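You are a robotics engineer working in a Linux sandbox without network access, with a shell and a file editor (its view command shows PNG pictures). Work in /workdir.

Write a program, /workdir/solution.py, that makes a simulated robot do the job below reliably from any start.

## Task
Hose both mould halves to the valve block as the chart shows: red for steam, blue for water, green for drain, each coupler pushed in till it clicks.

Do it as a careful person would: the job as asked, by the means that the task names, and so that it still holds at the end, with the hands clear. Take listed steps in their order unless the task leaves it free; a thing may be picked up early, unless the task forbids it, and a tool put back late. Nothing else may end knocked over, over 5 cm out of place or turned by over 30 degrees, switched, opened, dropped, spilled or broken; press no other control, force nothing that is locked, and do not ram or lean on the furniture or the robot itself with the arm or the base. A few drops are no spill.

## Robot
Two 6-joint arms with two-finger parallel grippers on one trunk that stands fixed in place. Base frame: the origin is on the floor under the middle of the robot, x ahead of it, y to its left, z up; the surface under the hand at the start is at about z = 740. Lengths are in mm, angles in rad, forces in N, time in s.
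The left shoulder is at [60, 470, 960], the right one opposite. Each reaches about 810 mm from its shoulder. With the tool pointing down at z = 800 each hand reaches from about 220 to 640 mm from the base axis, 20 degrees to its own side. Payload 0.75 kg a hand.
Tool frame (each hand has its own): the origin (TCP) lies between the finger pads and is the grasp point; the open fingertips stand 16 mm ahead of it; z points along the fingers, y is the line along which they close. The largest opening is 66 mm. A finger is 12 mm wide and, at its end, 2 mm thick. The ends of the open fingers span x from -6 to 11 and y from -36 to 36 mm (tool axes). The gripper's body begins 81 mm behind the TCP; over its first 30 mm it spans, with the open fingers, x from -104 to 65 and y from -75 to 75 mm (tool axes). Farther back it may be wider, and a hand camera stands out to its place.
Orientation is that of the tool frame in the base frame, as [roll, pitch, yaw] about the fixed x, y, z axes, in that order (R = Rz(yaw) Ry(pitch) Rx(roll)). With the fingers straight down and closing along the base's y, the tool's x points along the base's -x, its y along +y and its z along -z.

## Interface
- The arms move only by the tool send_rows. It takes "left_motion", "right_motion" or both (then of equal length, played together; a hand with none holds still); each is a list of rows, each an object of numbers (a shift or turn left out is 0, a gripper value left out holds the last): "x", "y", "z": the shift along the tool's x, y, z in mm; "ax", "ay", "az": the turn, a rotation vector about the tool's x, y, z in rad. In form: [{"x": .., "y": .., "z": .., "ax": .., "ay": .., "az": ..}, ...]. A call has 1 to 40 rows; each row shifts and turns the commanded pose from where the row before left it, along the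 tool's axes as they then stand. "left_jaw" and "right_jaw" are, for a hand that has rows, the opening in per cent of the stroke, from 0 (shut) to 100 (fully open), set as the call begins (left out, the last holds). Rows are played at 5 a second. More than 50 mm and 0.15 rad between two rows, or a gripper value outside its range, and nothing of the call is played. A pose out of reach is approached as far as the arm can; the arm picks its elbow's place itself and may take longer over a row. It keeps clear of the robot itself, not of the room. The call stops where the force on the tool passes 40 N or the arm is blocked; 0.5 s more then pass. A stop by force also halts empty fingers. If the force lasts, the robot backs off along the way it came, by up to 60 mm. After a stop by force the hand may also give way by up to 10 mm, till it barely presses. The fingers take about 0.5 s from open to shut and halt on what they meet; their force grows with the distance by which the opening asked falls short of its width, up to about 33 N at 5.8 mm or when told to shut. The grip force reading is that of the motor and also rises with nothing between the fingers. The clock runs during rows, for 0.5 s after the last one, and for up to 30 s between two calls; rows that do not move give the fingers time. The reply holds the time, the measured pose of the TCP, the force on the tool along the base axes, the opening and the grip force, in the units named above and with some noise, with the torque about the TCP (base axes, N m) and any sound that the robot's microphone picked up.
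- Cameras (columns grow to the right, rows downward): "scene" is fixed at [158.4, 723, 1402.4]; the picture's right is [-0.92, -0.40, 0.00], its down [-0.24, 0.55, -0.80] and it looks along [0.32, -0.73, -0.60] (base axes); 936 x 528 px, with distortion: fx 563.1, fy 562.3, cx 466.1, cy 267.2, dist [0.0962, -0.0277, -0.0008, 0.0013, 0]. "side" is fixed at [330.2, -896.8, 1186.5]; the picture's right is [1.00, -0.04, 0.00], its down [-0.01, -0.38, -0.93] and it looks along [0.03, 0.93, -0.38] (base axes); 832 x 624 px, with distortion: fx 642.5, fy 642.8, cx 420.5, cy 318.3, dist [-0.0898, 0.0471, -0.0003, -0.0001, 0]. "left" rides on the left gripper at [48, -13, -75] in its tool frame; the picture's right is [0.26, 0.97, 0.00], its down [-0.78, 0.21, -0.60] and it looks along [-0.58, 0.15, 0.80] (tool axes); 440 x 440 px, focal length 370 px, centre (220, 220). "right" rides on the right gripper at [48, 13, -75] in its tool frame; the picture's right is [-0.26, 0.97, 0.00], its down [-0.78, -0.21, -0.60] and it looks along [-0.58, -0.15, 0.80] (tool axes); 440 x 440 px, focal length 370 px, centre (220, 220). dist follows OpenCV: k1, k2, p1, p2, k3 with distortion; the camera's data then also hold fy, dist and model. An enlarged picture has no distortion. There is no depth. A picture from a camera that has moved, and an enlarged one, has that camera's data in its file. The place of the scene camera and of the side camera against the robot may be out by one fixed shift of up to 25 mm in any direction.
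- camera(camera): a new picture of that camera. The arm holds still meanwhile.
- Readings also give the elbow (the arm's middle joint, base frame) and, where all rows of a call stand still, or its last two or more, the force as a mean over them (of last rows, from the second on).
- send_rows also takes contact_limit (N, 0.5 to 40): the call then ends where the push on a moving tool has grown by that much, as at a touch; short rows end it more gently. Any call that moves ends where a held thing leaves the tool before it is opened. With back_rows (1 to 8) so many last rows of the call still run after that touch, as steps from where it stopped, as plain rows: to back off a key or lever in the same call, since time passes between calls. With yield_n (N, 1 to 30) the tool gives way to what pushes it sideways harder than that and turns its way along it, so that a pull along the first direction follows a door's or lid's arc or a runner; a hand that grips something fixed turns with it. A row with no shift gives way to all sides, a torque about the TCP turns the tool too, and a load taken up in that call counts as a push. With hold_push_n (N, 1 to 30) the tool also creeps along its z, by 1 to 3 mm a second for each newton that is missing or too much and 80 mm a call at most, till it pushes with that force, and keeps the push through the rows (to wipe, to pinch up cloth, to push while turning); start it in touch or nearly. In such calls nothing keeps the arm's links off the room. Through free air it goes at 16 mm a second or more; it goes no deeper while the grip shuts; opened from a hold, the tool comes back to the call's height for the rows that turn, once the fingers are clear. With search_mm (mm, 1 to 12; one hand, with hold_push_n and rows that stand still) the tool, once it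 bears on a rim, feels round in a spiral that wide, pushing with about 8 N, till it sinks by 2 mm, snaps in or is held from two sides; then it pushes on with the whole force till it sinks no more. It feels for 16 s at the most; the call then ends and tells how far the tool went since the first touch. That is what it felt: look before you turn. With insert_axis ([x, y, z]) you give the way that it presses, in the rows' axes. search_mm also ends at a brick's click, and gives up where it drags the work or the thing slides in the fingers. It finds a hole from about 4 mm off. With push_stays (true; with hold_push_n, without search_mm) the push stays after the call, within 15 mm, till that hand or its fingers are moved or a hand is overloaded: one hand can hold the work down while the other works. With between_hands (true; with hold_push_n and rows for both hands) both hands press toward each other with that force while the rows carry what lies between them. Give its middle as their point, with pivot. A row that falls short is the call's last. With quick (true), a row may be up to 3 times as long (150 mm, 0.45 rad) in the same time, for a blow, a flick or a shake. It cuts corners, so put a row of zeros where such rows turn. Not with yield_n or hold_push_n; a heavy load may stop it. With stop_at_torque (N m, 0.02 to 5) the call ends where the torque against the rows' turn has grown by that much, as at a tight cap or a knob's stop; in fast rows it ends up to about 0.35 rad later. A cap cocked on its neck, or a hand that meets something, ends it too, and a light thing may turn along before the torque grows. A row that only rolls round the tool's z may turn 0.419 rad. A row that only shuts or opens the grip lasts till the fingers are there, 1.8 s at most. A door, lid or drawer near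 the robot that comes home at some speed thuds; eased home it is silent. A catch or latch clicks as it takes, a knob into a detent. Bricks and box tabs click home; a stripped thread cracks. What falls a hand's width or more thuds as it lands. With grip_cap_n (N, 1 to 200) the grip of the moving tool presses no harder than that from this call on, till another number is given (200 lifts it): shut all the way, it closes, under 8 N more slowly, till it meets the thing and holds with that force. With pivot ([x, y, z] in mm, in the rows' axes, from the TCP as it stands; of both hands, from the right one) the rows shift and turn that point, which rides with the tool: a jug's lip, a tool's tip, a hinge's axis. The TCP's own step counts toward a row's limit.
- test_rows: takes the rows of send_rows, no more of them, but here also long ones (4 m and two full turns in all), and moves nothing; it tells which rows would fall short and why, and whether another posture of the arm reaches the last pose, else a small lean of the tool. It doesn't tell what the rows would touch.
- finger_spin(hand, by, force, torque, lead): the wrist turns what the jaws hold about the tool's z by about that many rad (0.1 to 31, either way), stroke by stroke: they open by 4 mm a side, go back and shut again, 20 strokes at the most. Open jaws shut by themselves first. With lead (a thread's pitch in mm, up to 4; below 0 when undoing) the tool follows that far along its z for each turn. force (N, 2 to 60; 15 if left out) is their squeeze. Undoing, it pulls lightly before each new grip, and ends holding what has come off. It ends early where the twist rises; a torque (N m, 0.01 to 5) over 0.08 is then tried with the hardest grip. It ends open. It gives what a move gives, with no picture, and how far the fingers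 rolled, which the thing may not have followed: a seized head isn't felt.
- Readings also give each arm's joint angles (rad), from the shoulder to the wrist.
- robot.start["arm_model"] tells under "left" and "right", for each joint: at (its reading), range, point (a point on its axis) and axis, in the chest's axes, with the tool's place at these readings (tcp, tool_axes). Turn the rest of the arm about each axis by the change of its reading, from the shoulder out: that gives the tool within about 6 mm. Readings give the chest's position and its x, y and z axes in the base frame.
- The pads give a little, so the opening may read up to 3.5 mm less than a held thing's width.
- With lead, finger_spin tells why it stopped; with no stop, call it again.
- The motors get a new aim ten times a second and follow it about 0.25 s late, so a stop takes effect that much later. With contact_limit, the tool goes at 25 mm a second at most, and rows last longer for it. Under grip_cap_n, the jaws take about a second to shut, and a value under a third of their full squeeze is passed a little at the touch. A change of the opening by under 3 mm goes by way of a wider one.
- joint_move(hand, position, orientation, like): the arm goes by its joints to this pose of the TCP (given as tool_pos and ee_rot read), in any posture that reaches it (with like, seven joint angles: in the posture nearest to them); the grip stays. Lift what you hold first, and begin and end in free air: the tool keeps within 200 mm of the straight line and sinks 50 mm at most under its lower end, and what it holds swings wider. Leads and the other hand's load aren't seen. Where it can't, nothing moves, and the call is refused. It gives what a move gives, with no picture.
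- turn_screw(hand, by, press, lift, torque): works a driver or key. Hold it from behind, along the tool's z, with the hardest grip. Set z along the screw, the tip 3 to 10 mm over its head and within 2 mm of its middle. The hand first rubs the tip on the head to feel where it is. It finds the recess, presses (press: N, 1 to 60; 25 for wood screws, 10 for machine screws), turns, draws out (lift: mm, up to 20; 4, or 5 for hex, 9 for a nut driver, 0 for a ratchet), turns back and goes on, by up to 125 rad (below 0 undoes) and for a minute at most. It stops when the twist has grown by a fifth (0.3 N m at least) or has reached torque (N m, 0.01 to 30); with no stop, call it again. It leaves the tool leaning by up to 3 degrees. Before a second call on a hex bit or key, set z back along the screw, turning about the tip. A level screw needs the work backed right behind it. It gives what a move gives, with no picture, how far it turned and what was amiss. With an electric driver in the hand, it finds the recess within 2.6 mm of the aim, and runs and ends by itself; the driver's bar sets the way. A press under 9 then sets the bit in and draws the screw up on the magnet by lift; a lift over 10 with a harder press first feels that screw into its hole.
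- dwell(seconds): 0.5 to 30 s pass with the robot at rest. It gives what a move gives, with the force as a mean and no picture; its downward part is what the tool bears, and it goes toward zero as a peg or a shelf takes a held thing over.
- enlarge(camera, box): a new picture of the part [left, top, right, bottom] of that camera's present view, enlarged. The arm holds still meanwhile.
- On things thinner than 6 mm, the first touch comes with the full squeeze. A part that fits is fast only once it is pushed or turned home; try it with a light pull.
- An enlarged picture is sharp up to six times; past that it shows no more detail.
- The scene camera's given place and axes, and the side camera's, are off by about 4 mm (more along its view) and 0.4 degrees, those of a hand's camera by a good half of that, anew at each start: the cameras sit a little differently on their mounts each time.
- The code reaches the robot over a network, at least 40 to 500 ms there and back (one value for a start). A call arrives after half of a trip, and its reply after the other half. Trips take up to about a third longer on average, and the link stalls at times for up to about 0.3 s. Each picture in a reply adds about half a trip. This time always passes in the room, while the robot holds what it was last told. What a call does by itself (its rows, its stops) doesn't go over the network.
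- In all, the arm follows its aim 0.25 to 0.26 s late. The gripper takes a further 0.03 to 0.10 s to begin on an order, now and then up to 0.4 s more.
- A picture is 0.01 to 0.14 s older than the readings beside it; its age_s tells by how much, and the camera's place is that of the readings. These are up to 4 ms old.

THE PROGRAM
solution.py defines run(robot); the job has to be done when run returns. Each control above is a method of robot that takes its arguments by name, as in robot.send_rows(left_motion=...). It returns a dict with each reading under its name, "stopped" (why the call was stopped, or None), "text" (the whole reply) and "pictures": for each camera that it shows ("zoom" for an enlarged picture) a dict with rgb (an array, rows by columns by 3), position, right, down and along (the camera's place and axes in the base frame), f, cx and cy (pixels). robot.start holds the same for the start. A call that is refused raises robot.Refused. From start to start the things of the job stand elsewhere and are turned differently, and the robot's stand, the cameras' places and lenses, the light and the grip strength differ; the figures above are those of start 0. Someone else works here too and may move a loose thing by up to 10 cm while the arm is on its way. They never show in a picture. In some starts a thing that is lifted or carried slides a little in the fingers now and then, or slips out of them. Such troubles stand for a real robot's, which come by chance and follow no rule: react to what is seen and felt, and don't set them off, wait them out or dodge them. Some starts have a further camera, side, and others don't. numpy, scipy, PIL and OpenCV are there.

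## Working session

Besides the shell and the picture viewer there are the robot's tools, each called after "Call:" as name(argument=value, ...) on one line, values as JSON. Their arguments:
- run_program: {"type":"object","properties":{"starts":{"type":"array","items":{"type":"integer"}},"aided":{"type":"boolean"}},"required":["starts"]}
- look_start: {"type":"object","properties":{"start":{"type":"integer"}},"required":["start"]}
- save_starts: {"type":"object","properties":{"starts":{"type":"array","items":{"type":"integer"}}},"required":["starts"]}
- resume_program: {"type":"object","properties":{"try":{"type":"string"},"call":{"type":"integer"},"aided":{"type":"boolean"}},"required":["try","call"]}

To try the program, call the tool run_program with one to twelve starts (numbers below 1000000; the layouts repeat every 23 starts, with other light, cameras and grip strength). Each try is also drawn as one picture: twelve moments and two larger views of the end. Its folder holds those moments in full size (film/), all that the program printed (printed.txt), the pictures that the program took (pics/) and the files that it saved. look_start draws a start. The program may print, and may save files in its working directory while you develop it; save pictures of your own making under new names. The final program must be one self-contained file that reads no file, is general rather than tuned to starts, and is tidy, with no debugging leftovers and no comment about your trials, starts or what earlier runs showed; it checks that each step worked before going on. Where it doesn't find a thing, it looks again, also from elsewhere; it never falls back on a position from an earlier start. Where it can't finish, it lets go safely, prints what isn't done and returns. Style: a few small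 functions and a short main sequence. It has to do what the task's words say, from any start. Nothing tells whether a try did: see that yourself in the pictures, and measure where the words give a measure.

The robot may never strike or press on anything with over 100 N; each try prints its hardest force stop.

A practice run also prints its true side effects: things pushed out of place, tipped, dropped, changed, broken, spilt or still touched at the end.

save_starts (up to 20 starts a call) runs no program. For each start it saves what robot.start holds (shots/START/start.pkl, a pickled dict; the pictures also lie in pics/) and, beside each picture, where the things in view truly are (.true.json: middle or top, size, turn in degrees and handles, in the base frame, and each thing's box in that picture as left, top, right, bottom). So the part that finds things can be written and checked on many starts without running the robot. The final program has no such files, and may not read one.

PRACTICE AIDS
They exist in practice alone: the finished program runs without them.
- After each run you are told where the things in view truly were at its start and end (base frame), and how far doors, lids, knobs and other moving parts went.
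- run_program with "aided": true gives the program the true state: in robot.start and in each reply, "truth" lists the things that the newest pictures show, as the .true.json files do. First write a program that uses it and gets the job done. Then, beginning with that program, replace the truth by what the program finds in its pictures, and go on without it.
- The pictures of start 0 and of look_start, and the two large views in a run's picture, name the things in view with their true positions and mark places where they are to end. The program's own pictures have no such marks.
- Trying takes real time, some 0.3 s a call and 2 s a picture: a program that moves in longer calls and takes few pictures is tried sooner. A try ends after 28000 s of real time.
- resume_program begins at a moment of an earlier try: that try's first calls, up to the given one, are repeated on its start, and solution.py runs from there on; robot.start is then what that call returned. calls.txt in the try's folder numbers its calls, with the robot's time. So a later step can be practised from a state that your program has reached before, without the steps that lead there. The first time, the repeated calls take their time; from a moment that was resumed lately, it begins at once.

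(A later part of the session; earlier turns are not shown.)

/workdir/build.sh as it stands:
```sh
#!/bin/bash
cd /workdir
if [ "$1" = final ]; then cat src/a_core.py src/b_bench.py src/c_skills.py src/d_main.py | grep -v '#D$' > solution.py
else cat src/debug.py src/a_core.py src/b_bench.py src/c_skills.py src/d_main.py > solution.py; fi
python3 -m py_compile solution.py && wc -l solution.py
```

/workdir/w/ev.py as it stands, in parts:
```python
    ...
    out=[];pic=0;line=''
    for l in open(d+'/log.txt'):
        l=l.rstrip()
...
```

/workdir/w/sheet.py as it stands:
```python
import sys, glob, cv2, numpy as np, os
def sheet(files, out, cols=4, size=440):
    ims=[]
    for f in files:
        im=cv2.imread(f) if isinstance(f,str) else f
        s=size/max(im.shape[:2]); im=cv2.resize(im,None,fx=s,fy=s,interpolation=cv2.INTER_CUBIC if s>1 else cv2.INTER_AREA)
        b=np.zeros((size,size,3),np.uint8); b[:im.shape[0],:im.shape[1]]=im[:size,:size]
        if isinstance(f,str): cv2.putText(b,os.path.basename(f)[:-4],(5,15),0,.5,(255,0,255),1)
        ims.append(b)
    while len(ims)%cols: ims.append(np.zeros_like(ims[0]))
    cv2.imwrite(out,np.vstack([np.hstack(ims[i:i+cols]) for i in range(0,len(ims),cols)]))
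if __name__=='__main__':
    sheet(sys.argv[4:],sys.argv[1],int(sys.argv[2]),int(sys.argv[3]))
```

View /tmp/s.jpg

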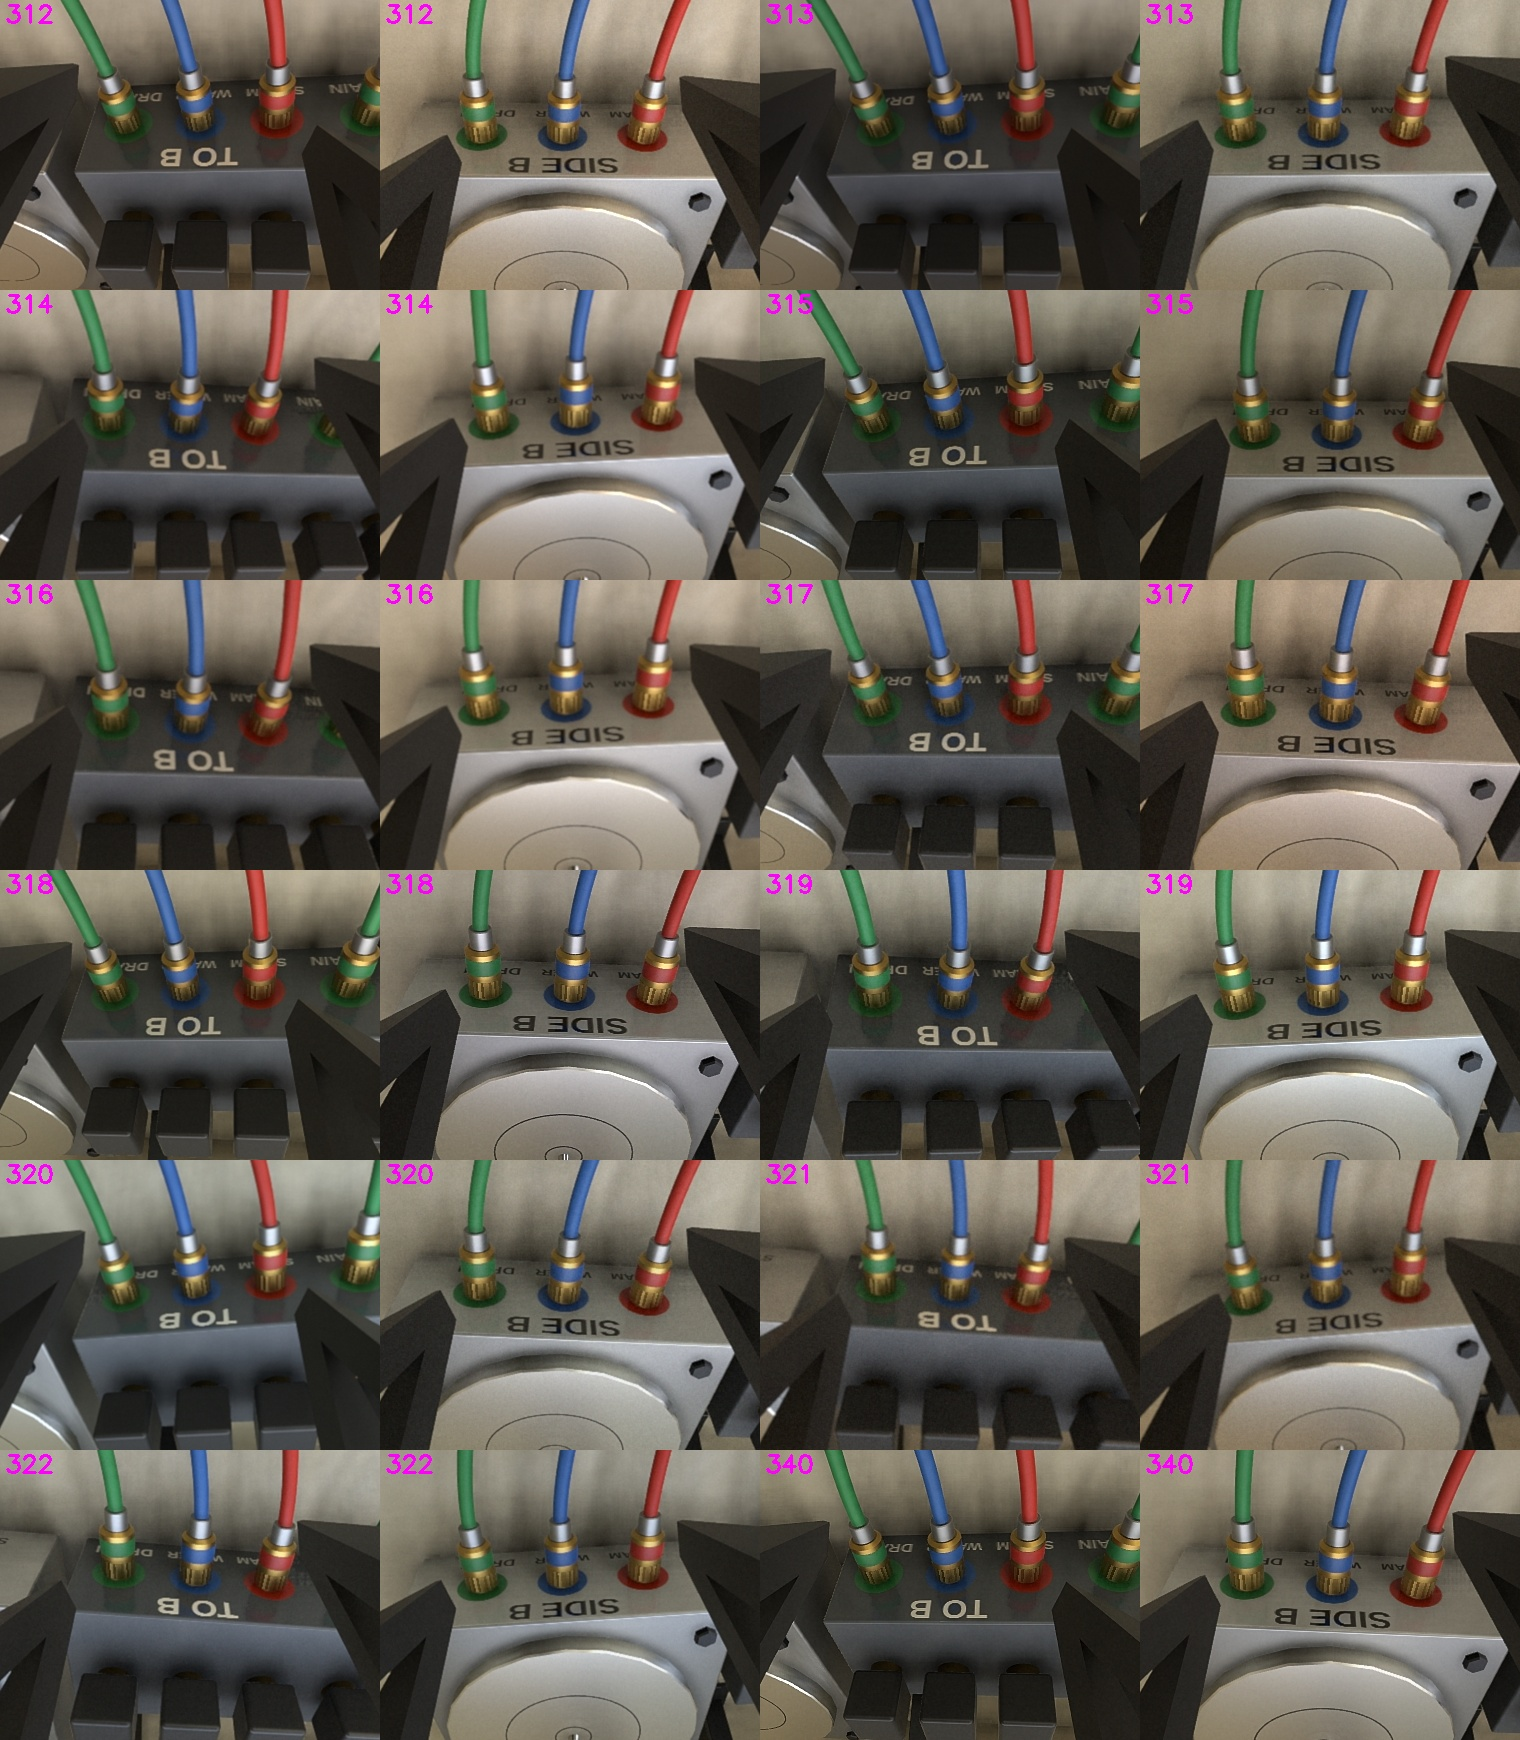

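```bash
cd /workdir && ./build.sh && cd runs/029_start340 && ls pics/*.png | sort -t/ -k2 -n | sed 's/pics\///;s/.png//' | sed -n 55,125p | tr '\n' ' '; python3 ../../w/sheet.py /tmp/s.jpg 6 260 $(ls pics/*.png | sort -t/ -k2 -n | sed -n 75,104p)
```

```text
1486 solution.py
251_right 257_right 261_right 267_left 269_left 272_right 274_right 277_right 279_right 284_right 297_right 299_right 304_right 310_right 314_right 327_right 329_right 331_right 336_right 341_right 346_right 360_left 362_left 368_left 373_left 377_left 395_left 399_left 413_left 417_left 429_left 433_left 449_left 453_left 464_left 469_left 471_left 473_left 475_left 477_left 479_left 484_left 497_left 499_left 504_left 510_left 514_left 525_left 527_left 533_left 538_left 542_left 556_left 558_left 561_left 563_left 568_left 580_left 582_left 587_left 593_left 597_left 609_left 611_left 616_left 622_left 626_left 640_left 642_left 644_left 646_left 
```

View /tmp/s.jpg

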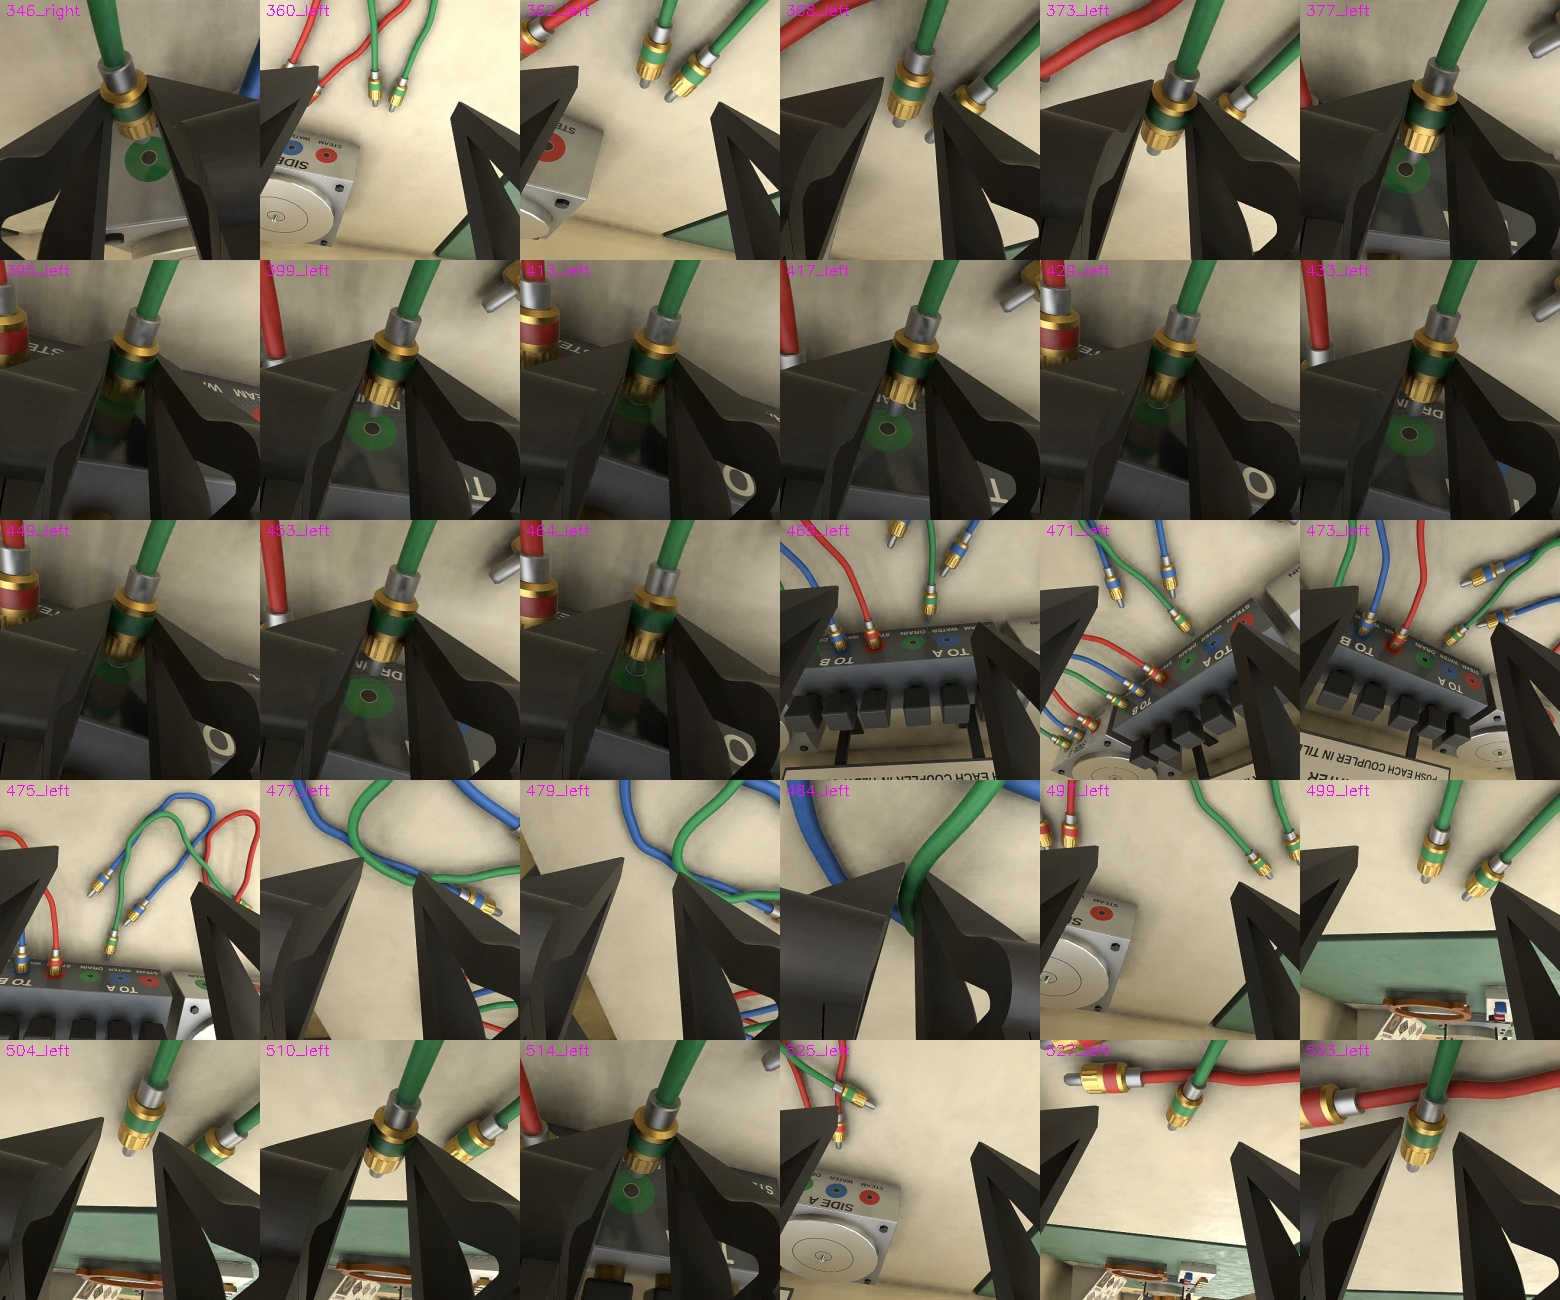

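Call:
run_program(starts=[340,320,316,312,315,319,321,304])

```text
start 340: the program ran to its end; ended at 778 s after 604 calls; force stops 0; side effects: none; picture: runs/030_start340/film.png
truly, at the start (base frame, mm): green hose middle [345.0, 485.0, 747.0]; green coupler middle [457.0, 514.0, 749.0], turned -91.0 degrees; green coupler middle [458.0, 482.0, 750.0], turned -74.0 degrees; red hose middle [385.0, 431.0, 749.0]; red coupler middle [498.0, 398.0, 749.0], turned -121.0 degrees; red coupler middle [479.0, 366.0, 750.0], turned -108.0 degrees; blue hose middle [354.0, 247.0, 745.0]; blue coupler middle [470.0, 214.0, 749.0], turned -123.0 degrees; blue coupler middle [431.0, 153.0, 749.0], turned -123.0 degrees; green hose middle [388.0, 137.0, 748.0]; green coupler middle [503.0, 153.0, 749.0], turned -96.0 degrees; green coupler middle [496.0, 81.0, 750.0], turned -95.0 degrees; blue hose middle [390.0, 15.0, 745.0]; blue coupler middle [501.0, -31.0, 749.0], turned -130.0 degrees; blue coupler middle [455.0, -86.0, 749.0], turned -130.0 degrees; red hose middle [301.0, -251.0, 745.0]
truly, at the end (base frame, mm): green hose middle [449.0, 249.0, 762.0]; green coupler middle [556.0, 339.0, 780.0], turned -88.0 degrees; green coupler middle [556.0, 157.0, 780.0], turned -92.0 degrees; red hose middle [449.0, 344.0, 774.0]; red coupler middle [556.0, 249.0, 780.0], turned 89.0 degrees; red coupler middle [556.0, 439.0, 780.0], turned 91.0 degrees; blue hose middle [449.0, 295.0, 768.0]; blue coupler middle [556.0, 390.0, 780.0], turned -89.0 degrees; blue coupler middle [556.0, 203.0, 780.0], turned -91.0 degrees; green hose middle [449.0, -79.0, 775.0]; green coupler middle [556.0, 11.0, 780.0], turned -88.0 degrees; green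 coupler middle [556.0, -180.0, 780.0], turned -91.0 degrees; blue hose middle [449.0, -36.0, 769.0]; blue coupler middle [556.0, 57.0, 780.0], turned -88.0 degrees; blue coupler middle [556.0, -129.0, 780.0], turned -91.0 degrees; red hose middle [449.0, 3.0, 767.0]
red hose B: something is in the way of the fingers.
red hose B: something is in the way of the fingers.

start 320: the program ran to its end; ended at 687 s after 547 calls; force stops 0; side effects: none; picture: runs/030_start320/film.png
truly, at the start (base frame, mm): green hose middle [277.0, 565.0, 745.0]; green coupler middle [392.0, 527.0, 749.0], turned -126.0 degrees; green coupler middle [350.0, 468.0, 749.0], turned -125.0 degrees; red hose middle [329.0, 362.0, 745.0]; red coupler middle [439.0, 411.0, 749.0], turned -83.0 degrees; red coupler middle [448.0, 340.0, 749.0], turned -83.0 degrees; blue hose middle [278.0, 182.0, 745.0]; blue coupler middle [383.0, 240.0, 749.0], turned -78.0 degrees; blue coupler middle [397.0, 169.0, 749.0], turned -78.0 degrees; green hose middle [301.0, 3.0, 745.0]; green coupler middle [398.0, 74.0, 749.0], turned -71.0 degrees; green coupler middle [421.0, 6.0, 749.0], turned -71.0 degrees; blue hose middle [270.0, -134.0, 745.0]; blue coupler middle [348.0, -42.0, 749.0], turned -57.0 degrees; blue coupler middle [387.0, -103.0, 749.0], turned -57.0 degrees; red hose middle [366.0, -294.0, 745.0]
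truly, at the end (base frame, mm): green hose middle [399.0, 248.0, 765.0]; green coupler middle [506.0, 340.0, 780.0], turned -89.0 degrees; green coupler middle [506.0, 157.0, 780.0], turned -92.0 degrees; red hose middle [399.0, 342.0, 769.0]; red coupler middle [506.0, 439.0, 780.0], turned -89.0 degrees; red coupler middle [506.0, 249.0, 780.0], turned -92.0 degrees; blue hose middle [399.0, 295.0, 768.0]; blue coupler middle [506.0, 390.0, 780.0], turned -89.0 degrees; blue coupler middle [506.0, 203.0, 780.0], turned -92.0 degrees; green hose middle [399.0, -84.0, 769.0]; green coupler middle [506.0, 11.0, 780.0], turned -88.0 degrees; green coupler middle [506.0, -180.0, 780.0], turned -91.0 degrees; blue hose middle [399.0, -36.0, 767.0]; blue coupler middle [506.0, 57.0, 780.0], turned -88.0 degrees; blue coupler middle [506.0, -129.0, 780.0], turned -91.0 degrees; red hose middle [399.0, 11.0, 764.0]
blue hose B: the fingers did not close on the hose.
blue hose A: the coupler has slid in the fingers.

start 316: the program ran to its end; ended at 569 s after 482 calls; force stops 0; side effects: none; picture: runs/030_start316/film.png
truly, at the start (base frame, mm): green hose middle [394.0, 468.0, 745.0]; green coupler middle [514.0, 462.0, 749.0], turned -110.0 degrees; green coupler middle [489.0, 394.0, 749.0], turned -110.0 degrees; red hose middle [379.0, 282.0, 745.0]; red coupler middle [488.0, 333.0, 749.0], turned -83.0 degrees; red coupler middle [497.0, 261.0, 749.0], turned -82.0 degrees; blue hose middle [343.0, 72.0, 745.0]; blue coupler middle [428.0, 157.0, 749.0], turned -62.0 degrees; blue coupler middle [461.0, 93.0, 749.0], turned -62.0 degrees; green hose middle [367.0, -71.0, 745.0]; green coupler middle [485.0, -32.0, 749.0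], turned -87.0 degrees; green coupler middle [480.0, -109.0, 749.0], turned -89.0 degrees; blue hose middle [293.0, -264.0, 745.0]; blue coupler middle [332.0, -147.0, 749.0], turned -36.0 degrees; blue coupler middle [402.0, -207.0, 749.0], turned -44.0 degrees; red hose middle [393.0, -375.0, 745.0]
truly, at the end (base frame, mm): green hose middle [449.0, 146.0, 767.0]; green coupler middle [556.0, 239.0, 780.0], turned -89.0 degrees; green coupler middle [556.0, 57.0, 780.0], turned -92.0 degrees; red hose middle [449.0, 243.0, 770.0]; red coupler middle [556.0, 340.0, 780.0], turned -89.0 degrees; red coupler middle [556.0, 149.0, 780.0], turned -92.0 degrees; blue hose middle [449.0, 195.0, 768.0]; blue coupler middle [556.0, 290.0, 780.0], turned -89.0 degrees; blue coupler middle [556.0, 103.0, 780.0], turned -92.0 degrees; green hose middle [449.0, -185.0, 770.0]; green coupler middle [556.0, -89.0, 780.0], turned -89.0 degrees; green coupler middle [556.0, -280.0, 780.0], turned -91.0 degrees; blue hose middle [449.0, -136.0, 767.0]; blue coupler middle [556.0, -43.0, 780.0], turned -88.0 degrees; blue coupler middle [556.0, -229.0, 780.0], turned -91.0 degrees; red hose middle [449.0, -87.0, 767.0]

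start 312: the program ran to its end; ended at 654 s after 480 calls; force stops 0; side effects: none; picture: runs/030_start312/film.png
truly, at the start (base frame, mm): green hose middle [261.0, 473.0, 745.0]; green coupler middle [379.0, 447.0, 749.0], turned -120.0 degrees; green coupler middle [343.0, 384.0, 749.0], turned -120.0 degrees; red hose middle [299.0, 241.0, 745.0]; red coupler middle [393.0, 316.0, 749.0], turned -69.0 degrees; red coupler middle [419.0, 249.0, 749.0], turned -69.0 degrees; blue hose middle [379.0, 96.0, 745.0]; blue coupler middle [479.0, 162.0, 749.0], turned -74.0 degrees; blue coupler middle [500.0, 93.0, 749.0], turned -74.0 degrees; green hose middle [333.0, -5.0, 745.0]; green coupler middle [447.0, 39.0, 749.0], turned -85.0 degrees; green coupler middle [447.0, -32.0, 749.0], turned -85.0 degrees; blue hose middle [349.0, -136.0, 745.0]; blue coupler middle [453.0, -77.0, 749.0], turned -78.0 degrees; blue coupler middle [469.0, -147.0, 749.0], turned -78.0 degrees; red hose middle [313.0, -316.0, 745.0]
truly, at the end (base frame, mm): green hose middle [449.0, 197.0, 764.0]; green coupler middle [556.0, 289.0, 780.0], turned -89.0 degrees; green coupler middle [556.0, 107.0, 780.0], turned -92.0 degrees; red hose middle [449.0, 294.0, 769.0]; red coupler middle [556.0, 390.0, 780.0], turned -89.0 degrees; red coupler middle [556.0, 199.0, 780.0], turned -91.0 degrees; blue hose middle [449.0, 244.0, 766.0]; blue coupler middle [556.0, 339.0, 780.0], turned -88.0 degrees; blue coupler middle [556.0, 153.0, 780.0], turned -92.0 degrees; green hose middle [450.0, -134.0, 767.0]; green coupler middle [556.0, -39.0, 780.0], turned -88.0 degrees; green coupler middle [556.0, -229.0, 780.0], turned -91.0 degrees; blue hose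 middle [450.0, -85.0, 765.0]; blue coupler middle [556.0, 7.0, 780.0], turned -88.0 degrees; blue coupler middle [556.0, -179.0, 780.0], turned -91.0 degrees; red hose middle [449.0, -38.0, 764.0]

start 315: the program ran to its end; ended at 730 s after 566 calls; force stops 1, the hardest at 40 N; side effects: none; picture: runs/030_start315/film.png
truly, at the start (base frame, mm): green hose middle [454.0, 496.0, 745.0]; green coupler middle [567.0, 538.0, 749.0], turned -87.0 degrees; green coupler middle [571.0, 466.0, 749.0], turned -87.0 degrees; red hose middle [314.0, 273.0, 745.0]; red coupler middle [413.0, 342.0, 749.0], turned -73.0 degrees; red coupler middle [435.0, 273.0, 749.0], turned -73.0 degrees; blue hose middle [365.0, 105.0, 745.0]; blue coupler middle [455.0, 185.0, 749.0], turned -65.0 degrees; blue coupler middle [485.0, 120.0, 749.0], turned -65.0 degrees; green hose middle [340.0, -5.0, 745.0]; green coupler middle [456.0, 25.0, 749.0], turned -93.0 degrees; green coupler middle [453.0, -47.0, 749.0], turned -93.0 degrees; blue hose middle [391.0, -176.0, 745.0]; blue coupler middle [498.0, -121.0, 749.0], turned -80.0 degrees; blue coupler middle [511.0, -192.0, 749.0], turned -80.0 degrees; red hose middle [425.0, -369.0, 745.0]
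truly, at the end (base frame, mm): green hose middle [449.0, 196.0, 766.0]; green coupler middle [556.0, 289.0, 780.0], turned -89.0 degrees; green coupler middle [556.0, 106.0, 780.0], turned -91.0 degrees; red hose middle [450.0, 293.0, 769.0]; red coupler middle [556.0, 390.0, 780.0], turned -89.0 degrees; red coupler middle [556.0, 198.0, 780.0], turned -91.0 degrees; blue hose middle [449.0, 244.0, 768.0]; blue coupler middle [556.0, 339.0, 780.0], turned -89.0 degrees; blue coupler middle [556.0, 153.0, 780.0], turned -92.0 degrees; green hose middle [449.0, -134.0, 768.0]; green coupler middle [556.0, -39.0, 780.0], turned -88.0 degrees; green coupler middle [556.0, -230.0, 780.0], turned -91.0 degrees; blue hose middle [449.0, -86.0, 767.0]; blue coupler middle [556.0, 7.0, 780.0], turned -88.0 degrees; blue coupler middle [556.0, -179.0, 780.0], turned -91.0 degrees; red hose middle [450.0, -37.0, 763.0]
red hose B: a move was stopped.
green hose A: a move was stopped.

start 319: the program ran to its end; ended at 702 s after 510 calls; force stops 3, the hardest at 40 N; side effects: none; picture: runs/030_start319/film.png
truly, at the start (base frame, mm): green hose middle [404.0, 301.0, 745.0]; green coupler middle [481.0, 394.0, 750.0], turned -57.0 degrees; green coupler middle [520.0, 330.0, 749.0], turned -58.0 degrees; red hose middle [350.0, 331.0, 752.0]; red coupler middle [472.0, 339.0, 751.0], turned -106.0 degrees; red coupler middle [447.0, 253.0, 751.0], turned -112.0 degrees; blue hose middle [399.0, 123.0, 745.0]; blue coupler middle [519.0, 148.0, 749.0], turned -94.0 degrees; blue coupler middle [506.0, 76.0, 749.0], turned -93.0 degrees; green hose middle [321.0, 53.0, 745.0]; green coupler middle [438.0, 21.0, 749.0], turned -122.0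 degrees; green coupler middle [398.0, -39.0, 749.0], turned -123.0 degrees; blue hose middle [358.0, -235.0, 745.0]; blue coupler middle [431.0, -140.0, 749.0], turned -55.0 degrees; blue coupler middle [473.0, -199.0, 749.0], turned -55.0 degrees; red hose middle [369.0, -432.0, 745.0]
truly, at the end (base frame, mm): green hose middle [449.0, 148.0, 766.0]; green coupler middle [556.0, 240.0, 780.0], turned -89.0 degrees; green coupler middle [556.0, 57.0, 780.0], turned -92.0 degrees; red hose middle [449.0, 245.0, 773.0]; red coupler middle [556.0, 149.0, 780.0], turned 89.0 degrees; red coupler middle [556.0, 340.0, 780.0], turned 91.0 degrees; blue hose middle [449.0, 194.0, 768.0]; blue coupler middle [556.0, 289.0, 780.0], turned -89.0 degrees; blue coupler middle [556.0, 103.0, 780.0], turned -91.0 degrees; green hose middle [449.0, -184.0, 769.0]; green coupler middle [556.0, -89.0, 780.0], turned -88.0 degrees; green coupler middle [556.0, -280.0, 780.0], turned -91.0 degrees; blue hose middle [449.0, -136.0, 767.0]; blue coupler middle [556.0, -43.0, 780.0], turned -88.0 degrees; blue coupler middle [556.0, -230.0, 780.0], turned -91.0 degrees; red hose middle [449.0, -88.0, 767.0]

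start 321: the program ran to its end; ended at 904 s after 555 calls; force stops 0; side effects: none; picture: runs/030_start321/film.png
truly, at the start (base frame, mm): green hose middle [347.0, 344.0, 745.0]; green coupler middle [445.0, 413.0, 749.0], turned -72.0 degrees; green coupler middle [467.0, 345.0, 749.0], turned -72.0 degrees; red hose middle [295.0, 185.0, 745.0]; red coupler middle [414.0, 197.0, 749.0], turned -101.0 degrees; red coupler middle [400.0, 127.0, 749.0], turned -101.0 degrees; blue hose middle [275.0, 1.0, 745.0]; blue coupler middle [375.0, 68.0, 749.0], turned -73.0 degrees; blue coupler middle [395.0, -1.0, 749.0], turned -73.0 degrees; green hose middle [329.0, -99.0, 745.0]; green coupler middle [444.0, -64.0, 749.0], turned -90.0 degrees; green coupler middle [444.0, -136.0, 749.0], turned -90.0 degrees; blue hose middle [291.0, -252.0, 745.0]; blue coupler middle [406.0, -217.0, 749.0], turned -90.0 degrees; blue coupler middle [406.0, -289.0, 749.0], turned -90.0 degrees; red hose middle [355.0, -425.0, 745.0]
truly, at the end (base frame, mm): green hose middle [399.0, 96.0, 766.0]; green coupler middle [506.0, 189.0, 780.0], turned -89.0 degrees; green coupler middle [506.0, 7.0, 780.0], turned -92.0 degrees; red hose middle [399.0, 193.0, 769.0]; red coupler middle [506.0, 290.0, 780.0], turned -89.0 degrees; red coupler middle [506.0, 99.0, 780.0], turned -91.0 degrees; blue hose middle [399.0, 144.0, 767.0]; blue coupler middle [506.0, 239.0, 780.0], turned -89.0 degrees; blue coupler middle [506.0, 52.0, 780.0], turned -91.0 degrees; green hose middle [400.0, -235.0, 768.0]; green coupler middle [506.0, -139.0, 780.0], turned -89.0 degrees; green coupler middle [506.0, -330.0, 780.0], turned -91.0 degrees; blue hose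 middle [399.0, -186.0, 765.0]; blue coupler middle [506.0, -93.0, 780.0], turned -88.0 degrees; blue coupler middle [506.0, -279.0, 780.0], turned -91.0 degrees; red hose middle [399.0, -138.0, 763.0]
blue hose B: a move was stopped.
blue hose A: the fingers did not close on the hose.
blue hose A: a move was stopped.

start 304: the program ran to its end; ended at 606 s after 523 calls; force stops 0; side effects: none; picture: runs/030_start304/film.png
truly, at the start (base frame, mm): green hose middle [318.0, 417.0, 745.0]; green coupler middle [435.0, 390.0, 749.0], turned -120.0 degrees; green coupler middle [399.0, 328.0, 749.0], turned -120.0 degrees; red hose middle [283.0, 165.0, 745.0]; red coupler middle [370.0, 248.0, 749.0], turned -64.0 degrees; red coupler middle [402.0, 184.0, 749.0], turned -64.0 degrees; blue hose middle [280.0, 69.0, 745.0]; blue coupler middle [388.0, 121.0, 749.0], turned -82.0 degrees; blue coupler middle [399.0, 49.0, 749.0], turned -82.0 degrees; green hose middle [272.0, -45.0, 745.0]; green coupler middle [386.0, -6.0, 749.0], turned -88.0 degrees; green coupler middle [388.0, -78.0, 749.0], turned -88.0 degrees; blue hose middle [270.0, -165.0, 745.0]; blue coupler middle [384.0, -126.0, 749.0], turned -88.0 degrees; blue coupler middle [386.0, -198.0, 749.0], turned -88.0 degrees; red hose middle [353.0, -304.0, 745.0]
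truly, at the end (base frame, mm): green hose middle [399.0, 147.0, 766.0]; green coupler middle [506.0, 239.0, 780.0], turned -89.0 degrees; green coupler middle [506.0, 57.0, 780.0], turned -92.0 degrees; red hose middle [399.0, 243.0, 770.0]; red coupler middle [506.0, 340.0, 780.0], turned -89.0 degrees; red coupler middle [506.0, 149.0, 780.0], turned -92.0 degrees; blue hose middle [399.0, 195.0, 767.0]; blue coupler middle [506.0, 289.0, 780.0], turned -89.0 degrees; blue coupler middle [506.0, 103.0, 780.0], turned -92.0 degrees; green hose middle [399.0, -184.0, 770.0]; green coupler middle [506.0, -89.0, 780.0], turned -88.0 degrees; green coupler middle [506.0, -279.0, 780.0], turned -91.0 degrees; blue hose middle [399.0, -135.0, 768.0]; blue coupler middle [506.0, -43.0, 780.0], turned -88.0 degrees; blue coupler middle [506.0, -229.0, 780.0], turned -91.0 degrees; red hose middle [399.0, -90.0, 765.0]
red hose A: a move was stopped.
```

```bash
cd /workdir && python3 w/ev.py runs/030_* && grep -n "stopped" runs/030_*/log.txt | sed 's/runs\///;s/\/log.txt//' | cut -c1-330
```

```text
030_start304  r6@1pp!p ok; r9@8 r9@9ppp!p ok; r10@15Lr224 r7@23~pp!p ok; r10@29pp!p ok; r11@35Lr224 r8@43~pp!p ok; r11@48pp!p ok; l5@53/25ppp!p ok; l2@59ppp!p ok; l1@64Ll217 l4@72/25~pp!p ok; l1@78pp!p ok; l0@83Ll196R X(a move was sto); l3@90/25Ll196 l3@98pp!p ok; l0@103ppp!p ok;
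030_start312  r6@1/55pp!p ok; r9@6pp!p ok; r10@11Lr196 r7@19pp!p ok; r10@25pp!p ok; r11@32Lr196 r8@40pp!p ok; r11@45pp!p ok; l5@50/45pp!p ok; l2@55pp!p ok; l1@60Ll196 l4@68ppp!p ok; l1@73pp!p ok; l0@78Ll196 l3@86/25pp!p ok; l0@91~ppp!p ok;
030_start315  r6@1/55ORJ_ X(a move was sto); r6@4/55Lr196 r6@12/55~pp!p ok; r9@18pp!p ok; r10@24Lr189 r7@32pp!p ok; r10@38pp!p ok; r11@43Lr196 r8@51pp!p ok; r11@57pp!p ok; l5@62FR X(a move was sto); l5@65Ll196 l5@73pp!p ok; l2@78pp!p ok; l1@84Ll196 l4@92pp!p ok; l1@97pp!p ok; l0@102Ll189 l3@110/25pp!p ok; l0@115ppp!p ok;
030_start316  r6@1pp!p ok; r9@7pp!p ok; r7@12Lr189 r7@20pp!p ok; r10@26pp!p ok; r11@31Lr196 r8@39pp!p ok; r11@45pp!p ok; l5@50ppp!p ok; l2@56pp!p ok; l1@61Ll189 l4@69pp!p ok; l1@74pp!p ok; l0@81Ll196 l3@89pp!p ok; l0@94pp!p ok;
030_start319  r6@1pp!p ok; r9@7pp!p ok; r10@14Lr189 r7@22ppp!p ok; r10@28pp!p ok; r11@33Lr203 r8@41~pp!p ok; r11@46pp!p ok; l5@51pp!p ok; l2@56pppFRGRpFRGRp!FRGRp ok; l1@61Ll189 l4@69pp!p ok; l1@74pp!p ok; l0@81Ll196 l3@89pp!p ok; l0@94ppp!p ok; AGAIN2 l2@102pp
030_start320  r6@1(relay)_ l6@6pp!p ok; r9@11pp!p ok; r10@16Lr189 X(fingers did no); r10@22Lr196 r7@30ppp!p ok; r10@36pp!p ok; r11@42Lr196 r8@50~pp!p ok; r11@56pp!p ok; l5@61pp!p ok; l2@66ppp!p ok; l1@73Ll210 l4@81/25~pp!p ok; l1@88_ X(has slid in fi); l1@92~ppp!p ok; l0@98Ll196 l3@106/25pp!p ok; l0@111ppp!p ok;
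030_start321  r6@1pp!p ok; r9@8 r9@9pp!p ok; r10@15Lr196R X(a move was sto); r7@22Lr196 r7@30/25~pp!p ok; r10@35pp!p ok; r11@40Lr196 r8@48/25pp!p ok; r11@54pp!p ok; l5@59pp!p ok; l2@65pp!p ok; l1@70Ll231 X(fingers did no); l1@76Ll224R X(a move was sto); l1@83Ll231 l4@91/25~pp!p ok; l1@97pp!p ok; l0@102Ll175 l3@110pp!p ok; l0@117pp!p ok;
030_start340  r6@1(relay)_ l6@6ppp!p ok; r9@11a X(something is i); r9@14~a X(something is i); r9@17Lr77 r9@24ppp!p ok; l7@31/45Lr189 r7@39/55pp!p ok; r10@45~pp!p ok; l8@50Lr196 r8@58ppp!p ok; r11@64pp!p ok; l5@69/25~ppp!p ok; l2@74~ppp!p ok; l1@79Ll189 l4@87/25pp!p ok; l1@92ppp!p ok; l0@97Ll126^24 l3@105Ll189 l3@113/25ppp!p ok; l0@118ppp!p ok;
030_start304:962:l t 493.10 at [257.1 402.3 849.4] lag [ -2   4  24 -19 -26  24] F [-1.2 -1.5 -3.8] w 0.00 stopped in row 4 (left hand): the held thing left the tool; the commanded pose is now the measured one
030_start304:967:FAILED [0, 3] a move was stopped
030_start315:42:TROUBLE a move was stopped
030_start315:48:FAILED [6, 9] a move was stopped
030_start315:667:l t 393.50 at [565.  460.2 758.5] lag [-20  24 -23 -24 -31  35] F [-3.7 -0.2  3.9] w 20.80 stopped in row 2 (left hand): the force on the tool passed its limit at 40 N (the readings are from after the stop); the commanded pose is now the measured one
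030_start315:670:TROUBLE a move was stopped
030_start315:673:FAILED [2, 5] a move was stopped
030_start319:689:l t 416.70 at [557.2 243.9 786.9] lag [-68  -4 -38 -77 -34 -15] F [ 5.7 -3.1  3.5] w 16.70 stopped in row 4 (left hand): the force on the tool passed its limit at 40 N (the readings are from after the stop); the commanded pose is now the measured one
030_start319:696:l t 418.80 at [557.2 244.3 787. ] lag [-76   7 -49 -65 -18  -6] F [ 5.3 -2.3  1.9] w 16.70 stopped in row 5 (left hand): the force on the tool passed its limit at 40 N (the readings are from after the stop); the commanded pose is now the measured one
030_start319:703:l t 421.10 at [557.6 243.9 787.3] lag [-87   6 -55 -84 -22 -10] F [ 5.2 -3.1  3.8] w 16.70 heard: snap stopped in row 6 (left hand): the force on the tool passed its limit at 40 N (the readings are from after the stop); the commanded pose is now the measured one
030_start321:199:r t 161.30 at [ 271.4 -394.4  855.4] lag [  9  13  51 -19 -56 -11] F [-1.   0.3 -4.1] w 0.00 stopped in row 4 (right hand): the held thing left the tool; the commanded pose is now the measured one
030_start321:204:FAILED [7, 10] a move was stopped
030_start321:802:l t 584.60 at [235.2 -45.7 784. ] lag [ 109 -273  140 -301  -34  173] F [-5.2 13.1  1.2] w 0.00 stopped in row 1 (left hand): the held thing left the tool; the commanded pose is now the measured one
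030_start321:807:FAILED [1, 4] a move was stopped
```

```bash
cd /workdir && n=$(grep -n "stopped" runs/030_start319/log.txt | head -1 | cut -d: -f1); sed -n "$((n-48)),$((n+75))p" runs/030_start319/log.txt | grep -v "^   off" | cut -c1-210
```

```text
l t 394.40 at [437.8 293.3 768.5] lag [-11   6   4 -14   4   5] F [-0.5 -0.6  3.6] w 26.50
l t 395.80 at [440.  296.8 758.1] lag [-11   8  -7 -16   0   2] F [-6.3  3.1  2.9] w 26.50
l t 397.20 at [440.5 296.6 758.1] lag [-11   6  -4 -14  -2   0] F [-6.1  3.2  2.4] w 17.70
held <G [ 4.3 -0.1  7. ] [-0.94, -0.0, 0.35] q0.57>
l t 399.00 at [429.  284.1 785.8] lag [  0 -17  -2 -16  -3   1] F [ 0.9 -1.5 -6.2] w 17.70
find held <G [5.  1.  4.7] [-0.91, 0.02, 0.4] q0.47> was <G [ 4.3 -0.   7. ] [-0.94, -0.0, 0.35] q0.57> covered 0.00 0.70
PIC 59 held
   grip 5.85 7.09
l t 402.70 at [501.9 243.1 790.5] lag [ -5  13   8 -31  -7  23] F [ 1.  -1.5  3.7] w 16.70
l t 403.70 at [509.9 243.4 783.1] lag [ -6   9  -5 -30  -2  16] F [-8.1  2.6  2.5] w 16.70
l t 404.90 at [521.  243.3 785. ] lag [ -9   8  -8 -23  -1   3] F [-5.8  2.4  2.6] w 16.70
find held <G [4.8 1.1 5.9] [-1.0, 0.03, 0.04] q0.42> was <G [5.  1.  4.7] [-0.91, 0.02, 0.4] q0.47> covered 0.00 0.87
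PIC 60 held
   grip 4.80 6.12
port [0.03 0.3  0.14] 0.50
l t 406.90 at [531.6 247.5 783.3] lag [ -7   6 -16 -10   7  -7] F [-9.   3.7  1.6] w 16.70
   tip [-12.67   3.81  -2.81] angle [0.33 0.22]
l t 407.90 at [536.2 243.4 786. ] lag [ -9   8 -21  -8  10  -9] F [-9.8  4.   2.5] w 16.70
   tip [-8.13 -0.59 -0.28] angle [-0.11  0.03]
l t 408.80 at [541.9 243.3 786.5] lag [ -8   6 -16 -14   7  -5] F [-9.8  4.8  1. ] w 16.70
   tip [-2.48 -0.76  0.18] angle [-0.02 -0.11]
l t 409.80 at [542.7 245.1 786.7] lag [ -8   6 -15 -21   5   9] F [-9.3  3.5  1.4] w 16.70
   tip [-1.59  0.87  0.43] angle [-0.41  0.06]
l t 410.80 at [542.4 244.  786.5] lag [ -8   6 -15 -11   0   5] F [-9.   3.4  1.6] w 16.70
   tip [-1.92  0.2   0.06] angle [ 0.26 -0.27]
l t 412.20 at [548.4 243.2 786.5] lag [-11   5 -12 -21  -6  -4] F [-14.2   4.9   3.1] w 16.70
   tip [ 4.02 -0.92  0.1 ] angle [-0.16 -0.19]
PUSH 15.00 -0.00
l t 413.20 at [553.8 243.9 786.5] lag [-46  -3 -22 -36 -18   1] F [-21.1   3.2   0.7] w 16.70
   tip [ 9.59 -0.65  0.47] angle [-0.84  0.49]
   tip [ 9.59 -0.65  0.47] angle [-0.84  0.49]
PUSH 22.00 -0.00
l t 414.80 at [557.4 243.9 786.8] lag [-59  -4 -29 -54 -16  -1] F [-28.6   3.1   1.2] w 16.70
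   tip [13.18 -0.44  1.07] angle [-0.44  0.91]
   tip [13.18 -0.44  1.07] angle [-0.44  0.91]
PUSH 27.00 -0.00
l t 416.70 at [557.2 243.9 786.9] lag [-68  -4 -38 -77 -34 -15] F [ 5.7 -3.1  3.5] w 16.70 stopped in row 4 (left hand): the force on the tool passed its limit at 40 N (the readings are from after the stop); th
RESYNC
GAVE UP
RESYNC
   tip [12.9   0.19  0.59] angle [ 0.84 -0.13]
   tip [12.9   0.19  0.59] angle [ 0.84 -0.13]
PUSH 32.00 -0.00
l t 418.80 at [557.2 244.3 787. ] lag [-76   7 -49 -65 -18  -6] F [ 5.3 -2.3  1.9] w 16.70 stopped in row 5 (left hand): the force on the tool passed its limit at 40 N (the readings are from after the stop); th
RESYNC
GAVE UP
RESYNC
   tip [12.99  0.13  1.02] angle [0.12 0.58]
   tip [12.99  0.13  1.02] angle [0.12 0.58]
PUSH 38.00 -0.00
l t 421.10 at [557.6 243.9 787.3] lag [-87   6 -55 -84 -22 -10] F [ 5.2 -3.1  3.8] w 16.70 heard: snap stopped in row 6 (left hand): the force on the tool passed its limit at 40 N (the readings are from after t
RESYNC
GAVE UP
RESYNC
   tip [13.31  0.01  1.34] angle [0.68 0.53]
   tip [13.31  0.01  1.34] angle [0.68 0.53]
PUSH 22.00 -0.00
l t 422.80 at [557.2 243.9 786.9] lag [-52   4 -26 -51 -24   0] F [-34.8   5.9   5. ] w 16.70
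l t 423.80 at [557.  244.2 787.1] lag [ 1  0  1 -1 -3 -3] F [-5.7  2.8  7.1] w 16.70
DONE 2
l t 425.90 at [556.1 245.5 886.6] lag [ -1 -21   1  -8  -3  16] F [ 1.  -0.7 -4. ] w 30.60
l t 427.80 at [435.  131.6 947.9] lag [ -2   1 -23   5  19  10] F [ 9.3 -9.3 -1. ] w 66.00
PIC 61 over
PLAN left 1 <B [519.4 150.6 749.5] [1.0, -0.02, 0.0] q0.74> 0.35 [0, 0.15, -0.15, -0.30] True -1.27
STATE 0 True [0.00, 0.17] [-56.7  115.67 749.5 ] False 0
l t 430.20 at [346.6  99.5 994.3] lag [ -4  15 -59  15  28  19] F [ 1.1 -1.3 -2.9] w 66.00
PIC 62 hose
PIC 63 hose
HOSE GRIP left 0.13 [329.41 130.65 757.5 ] [ 0.  0. -1.] 189.00
l t 434.80 at [357.3 133.1 840.9] lag [  3   2 -23  13  17  -4] F [ 5.9 -6.5 -2.4] w 25.80
l t 436.60 at [305.8 126.6 841.3] lag [ -1  -2 -22  17  21   7] F [ 5.5 -7.5 -1.9] w 25.80
sight hose 2 0 0.89
PIC 64 sight
PIC 65 sight
askew -1.40
l t 438.10 at [330.9 135.3 798.5] lag [  1  23 -27  15  16   3] F [-1.5  2.5  2. ] w 25.80
l t 439.10 at [327.8 131.  782.2] lag [  8  23 -28  15  12  10] F [-2.9  5.8  2.6] w 25.80
l t 440.90 at [329.9 129.6 755.9] lag [  6  17 -23  12  13  -2] F [-3.   5.5  2.7] w 25.80
l t 442.40 at [330.9 129.5 755.8] lag [  6  17 -23  18  16   0] F [-2.2  3.7  2. ] w 6.80
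hose colour 0.69 0.69
PIC 66 gripped
l t 444.00 at [330.3 126.3 779.1] lag [ -1  -4 -31  15  17   2] F [-0.4 -0.9 -5.8] w 6.80
l t 445.60 at [328.4 130.1 867.1] lag [ -1  -1 -31   8  15  17] F [ 0.3  0.2 -5.3] w 6.80
l t 447.20 at [329.2 135.  954.2] lag [  1  11 -53  10  27  12] F [ 0.4 -1.3 -4.8] w 6.80
l t 448.80 at [ 325.3  129.5 1044.8] lag [ -1  15 -55  16  22   4] F [ 1.  -0.4 -5.2] w 6.80
PIC 67 scene
l t 452.80 at [ 462.8  413.7 1033.6] lag [ 18 -13  -8 -15  13  27] F [10.4 -0.6  1.4] w 6.80
l t 454.40 at [422.6 406.3 955.6] lag [ 14 -13  11 -12   4  29] F [ 8.1 -1.   0.7] w 6.80
l t 455.90 at [352.5 408.2 910.8] lag [ 15   3  -2 -10  10  32] F [ 6.4 -0.5  0.3] w 6.80
l t 457.50 at [313.2 412.  844.2] lag [ 28  17   2 -16   8  54] F [1.  1.3 2.5] w 6.80
l t 459.20 at [299.2 404.8 768. ] lag [ 19  -3  13 -13  17  49] F [0.7 1.4 1.9] w 6.80
PIC 68 scene
l t 462.00 at [297.3 407.3 891.8] lag [ 20  -7 -18 -13  26  41] F [-1.2 -1.1 -3.3] w 29.60
l t 465.00 at [413.7 391.4 947.2] lag [  6  11 -18 -13  18  30] F [-5.5  1.1 -0.9] w 65.60
```

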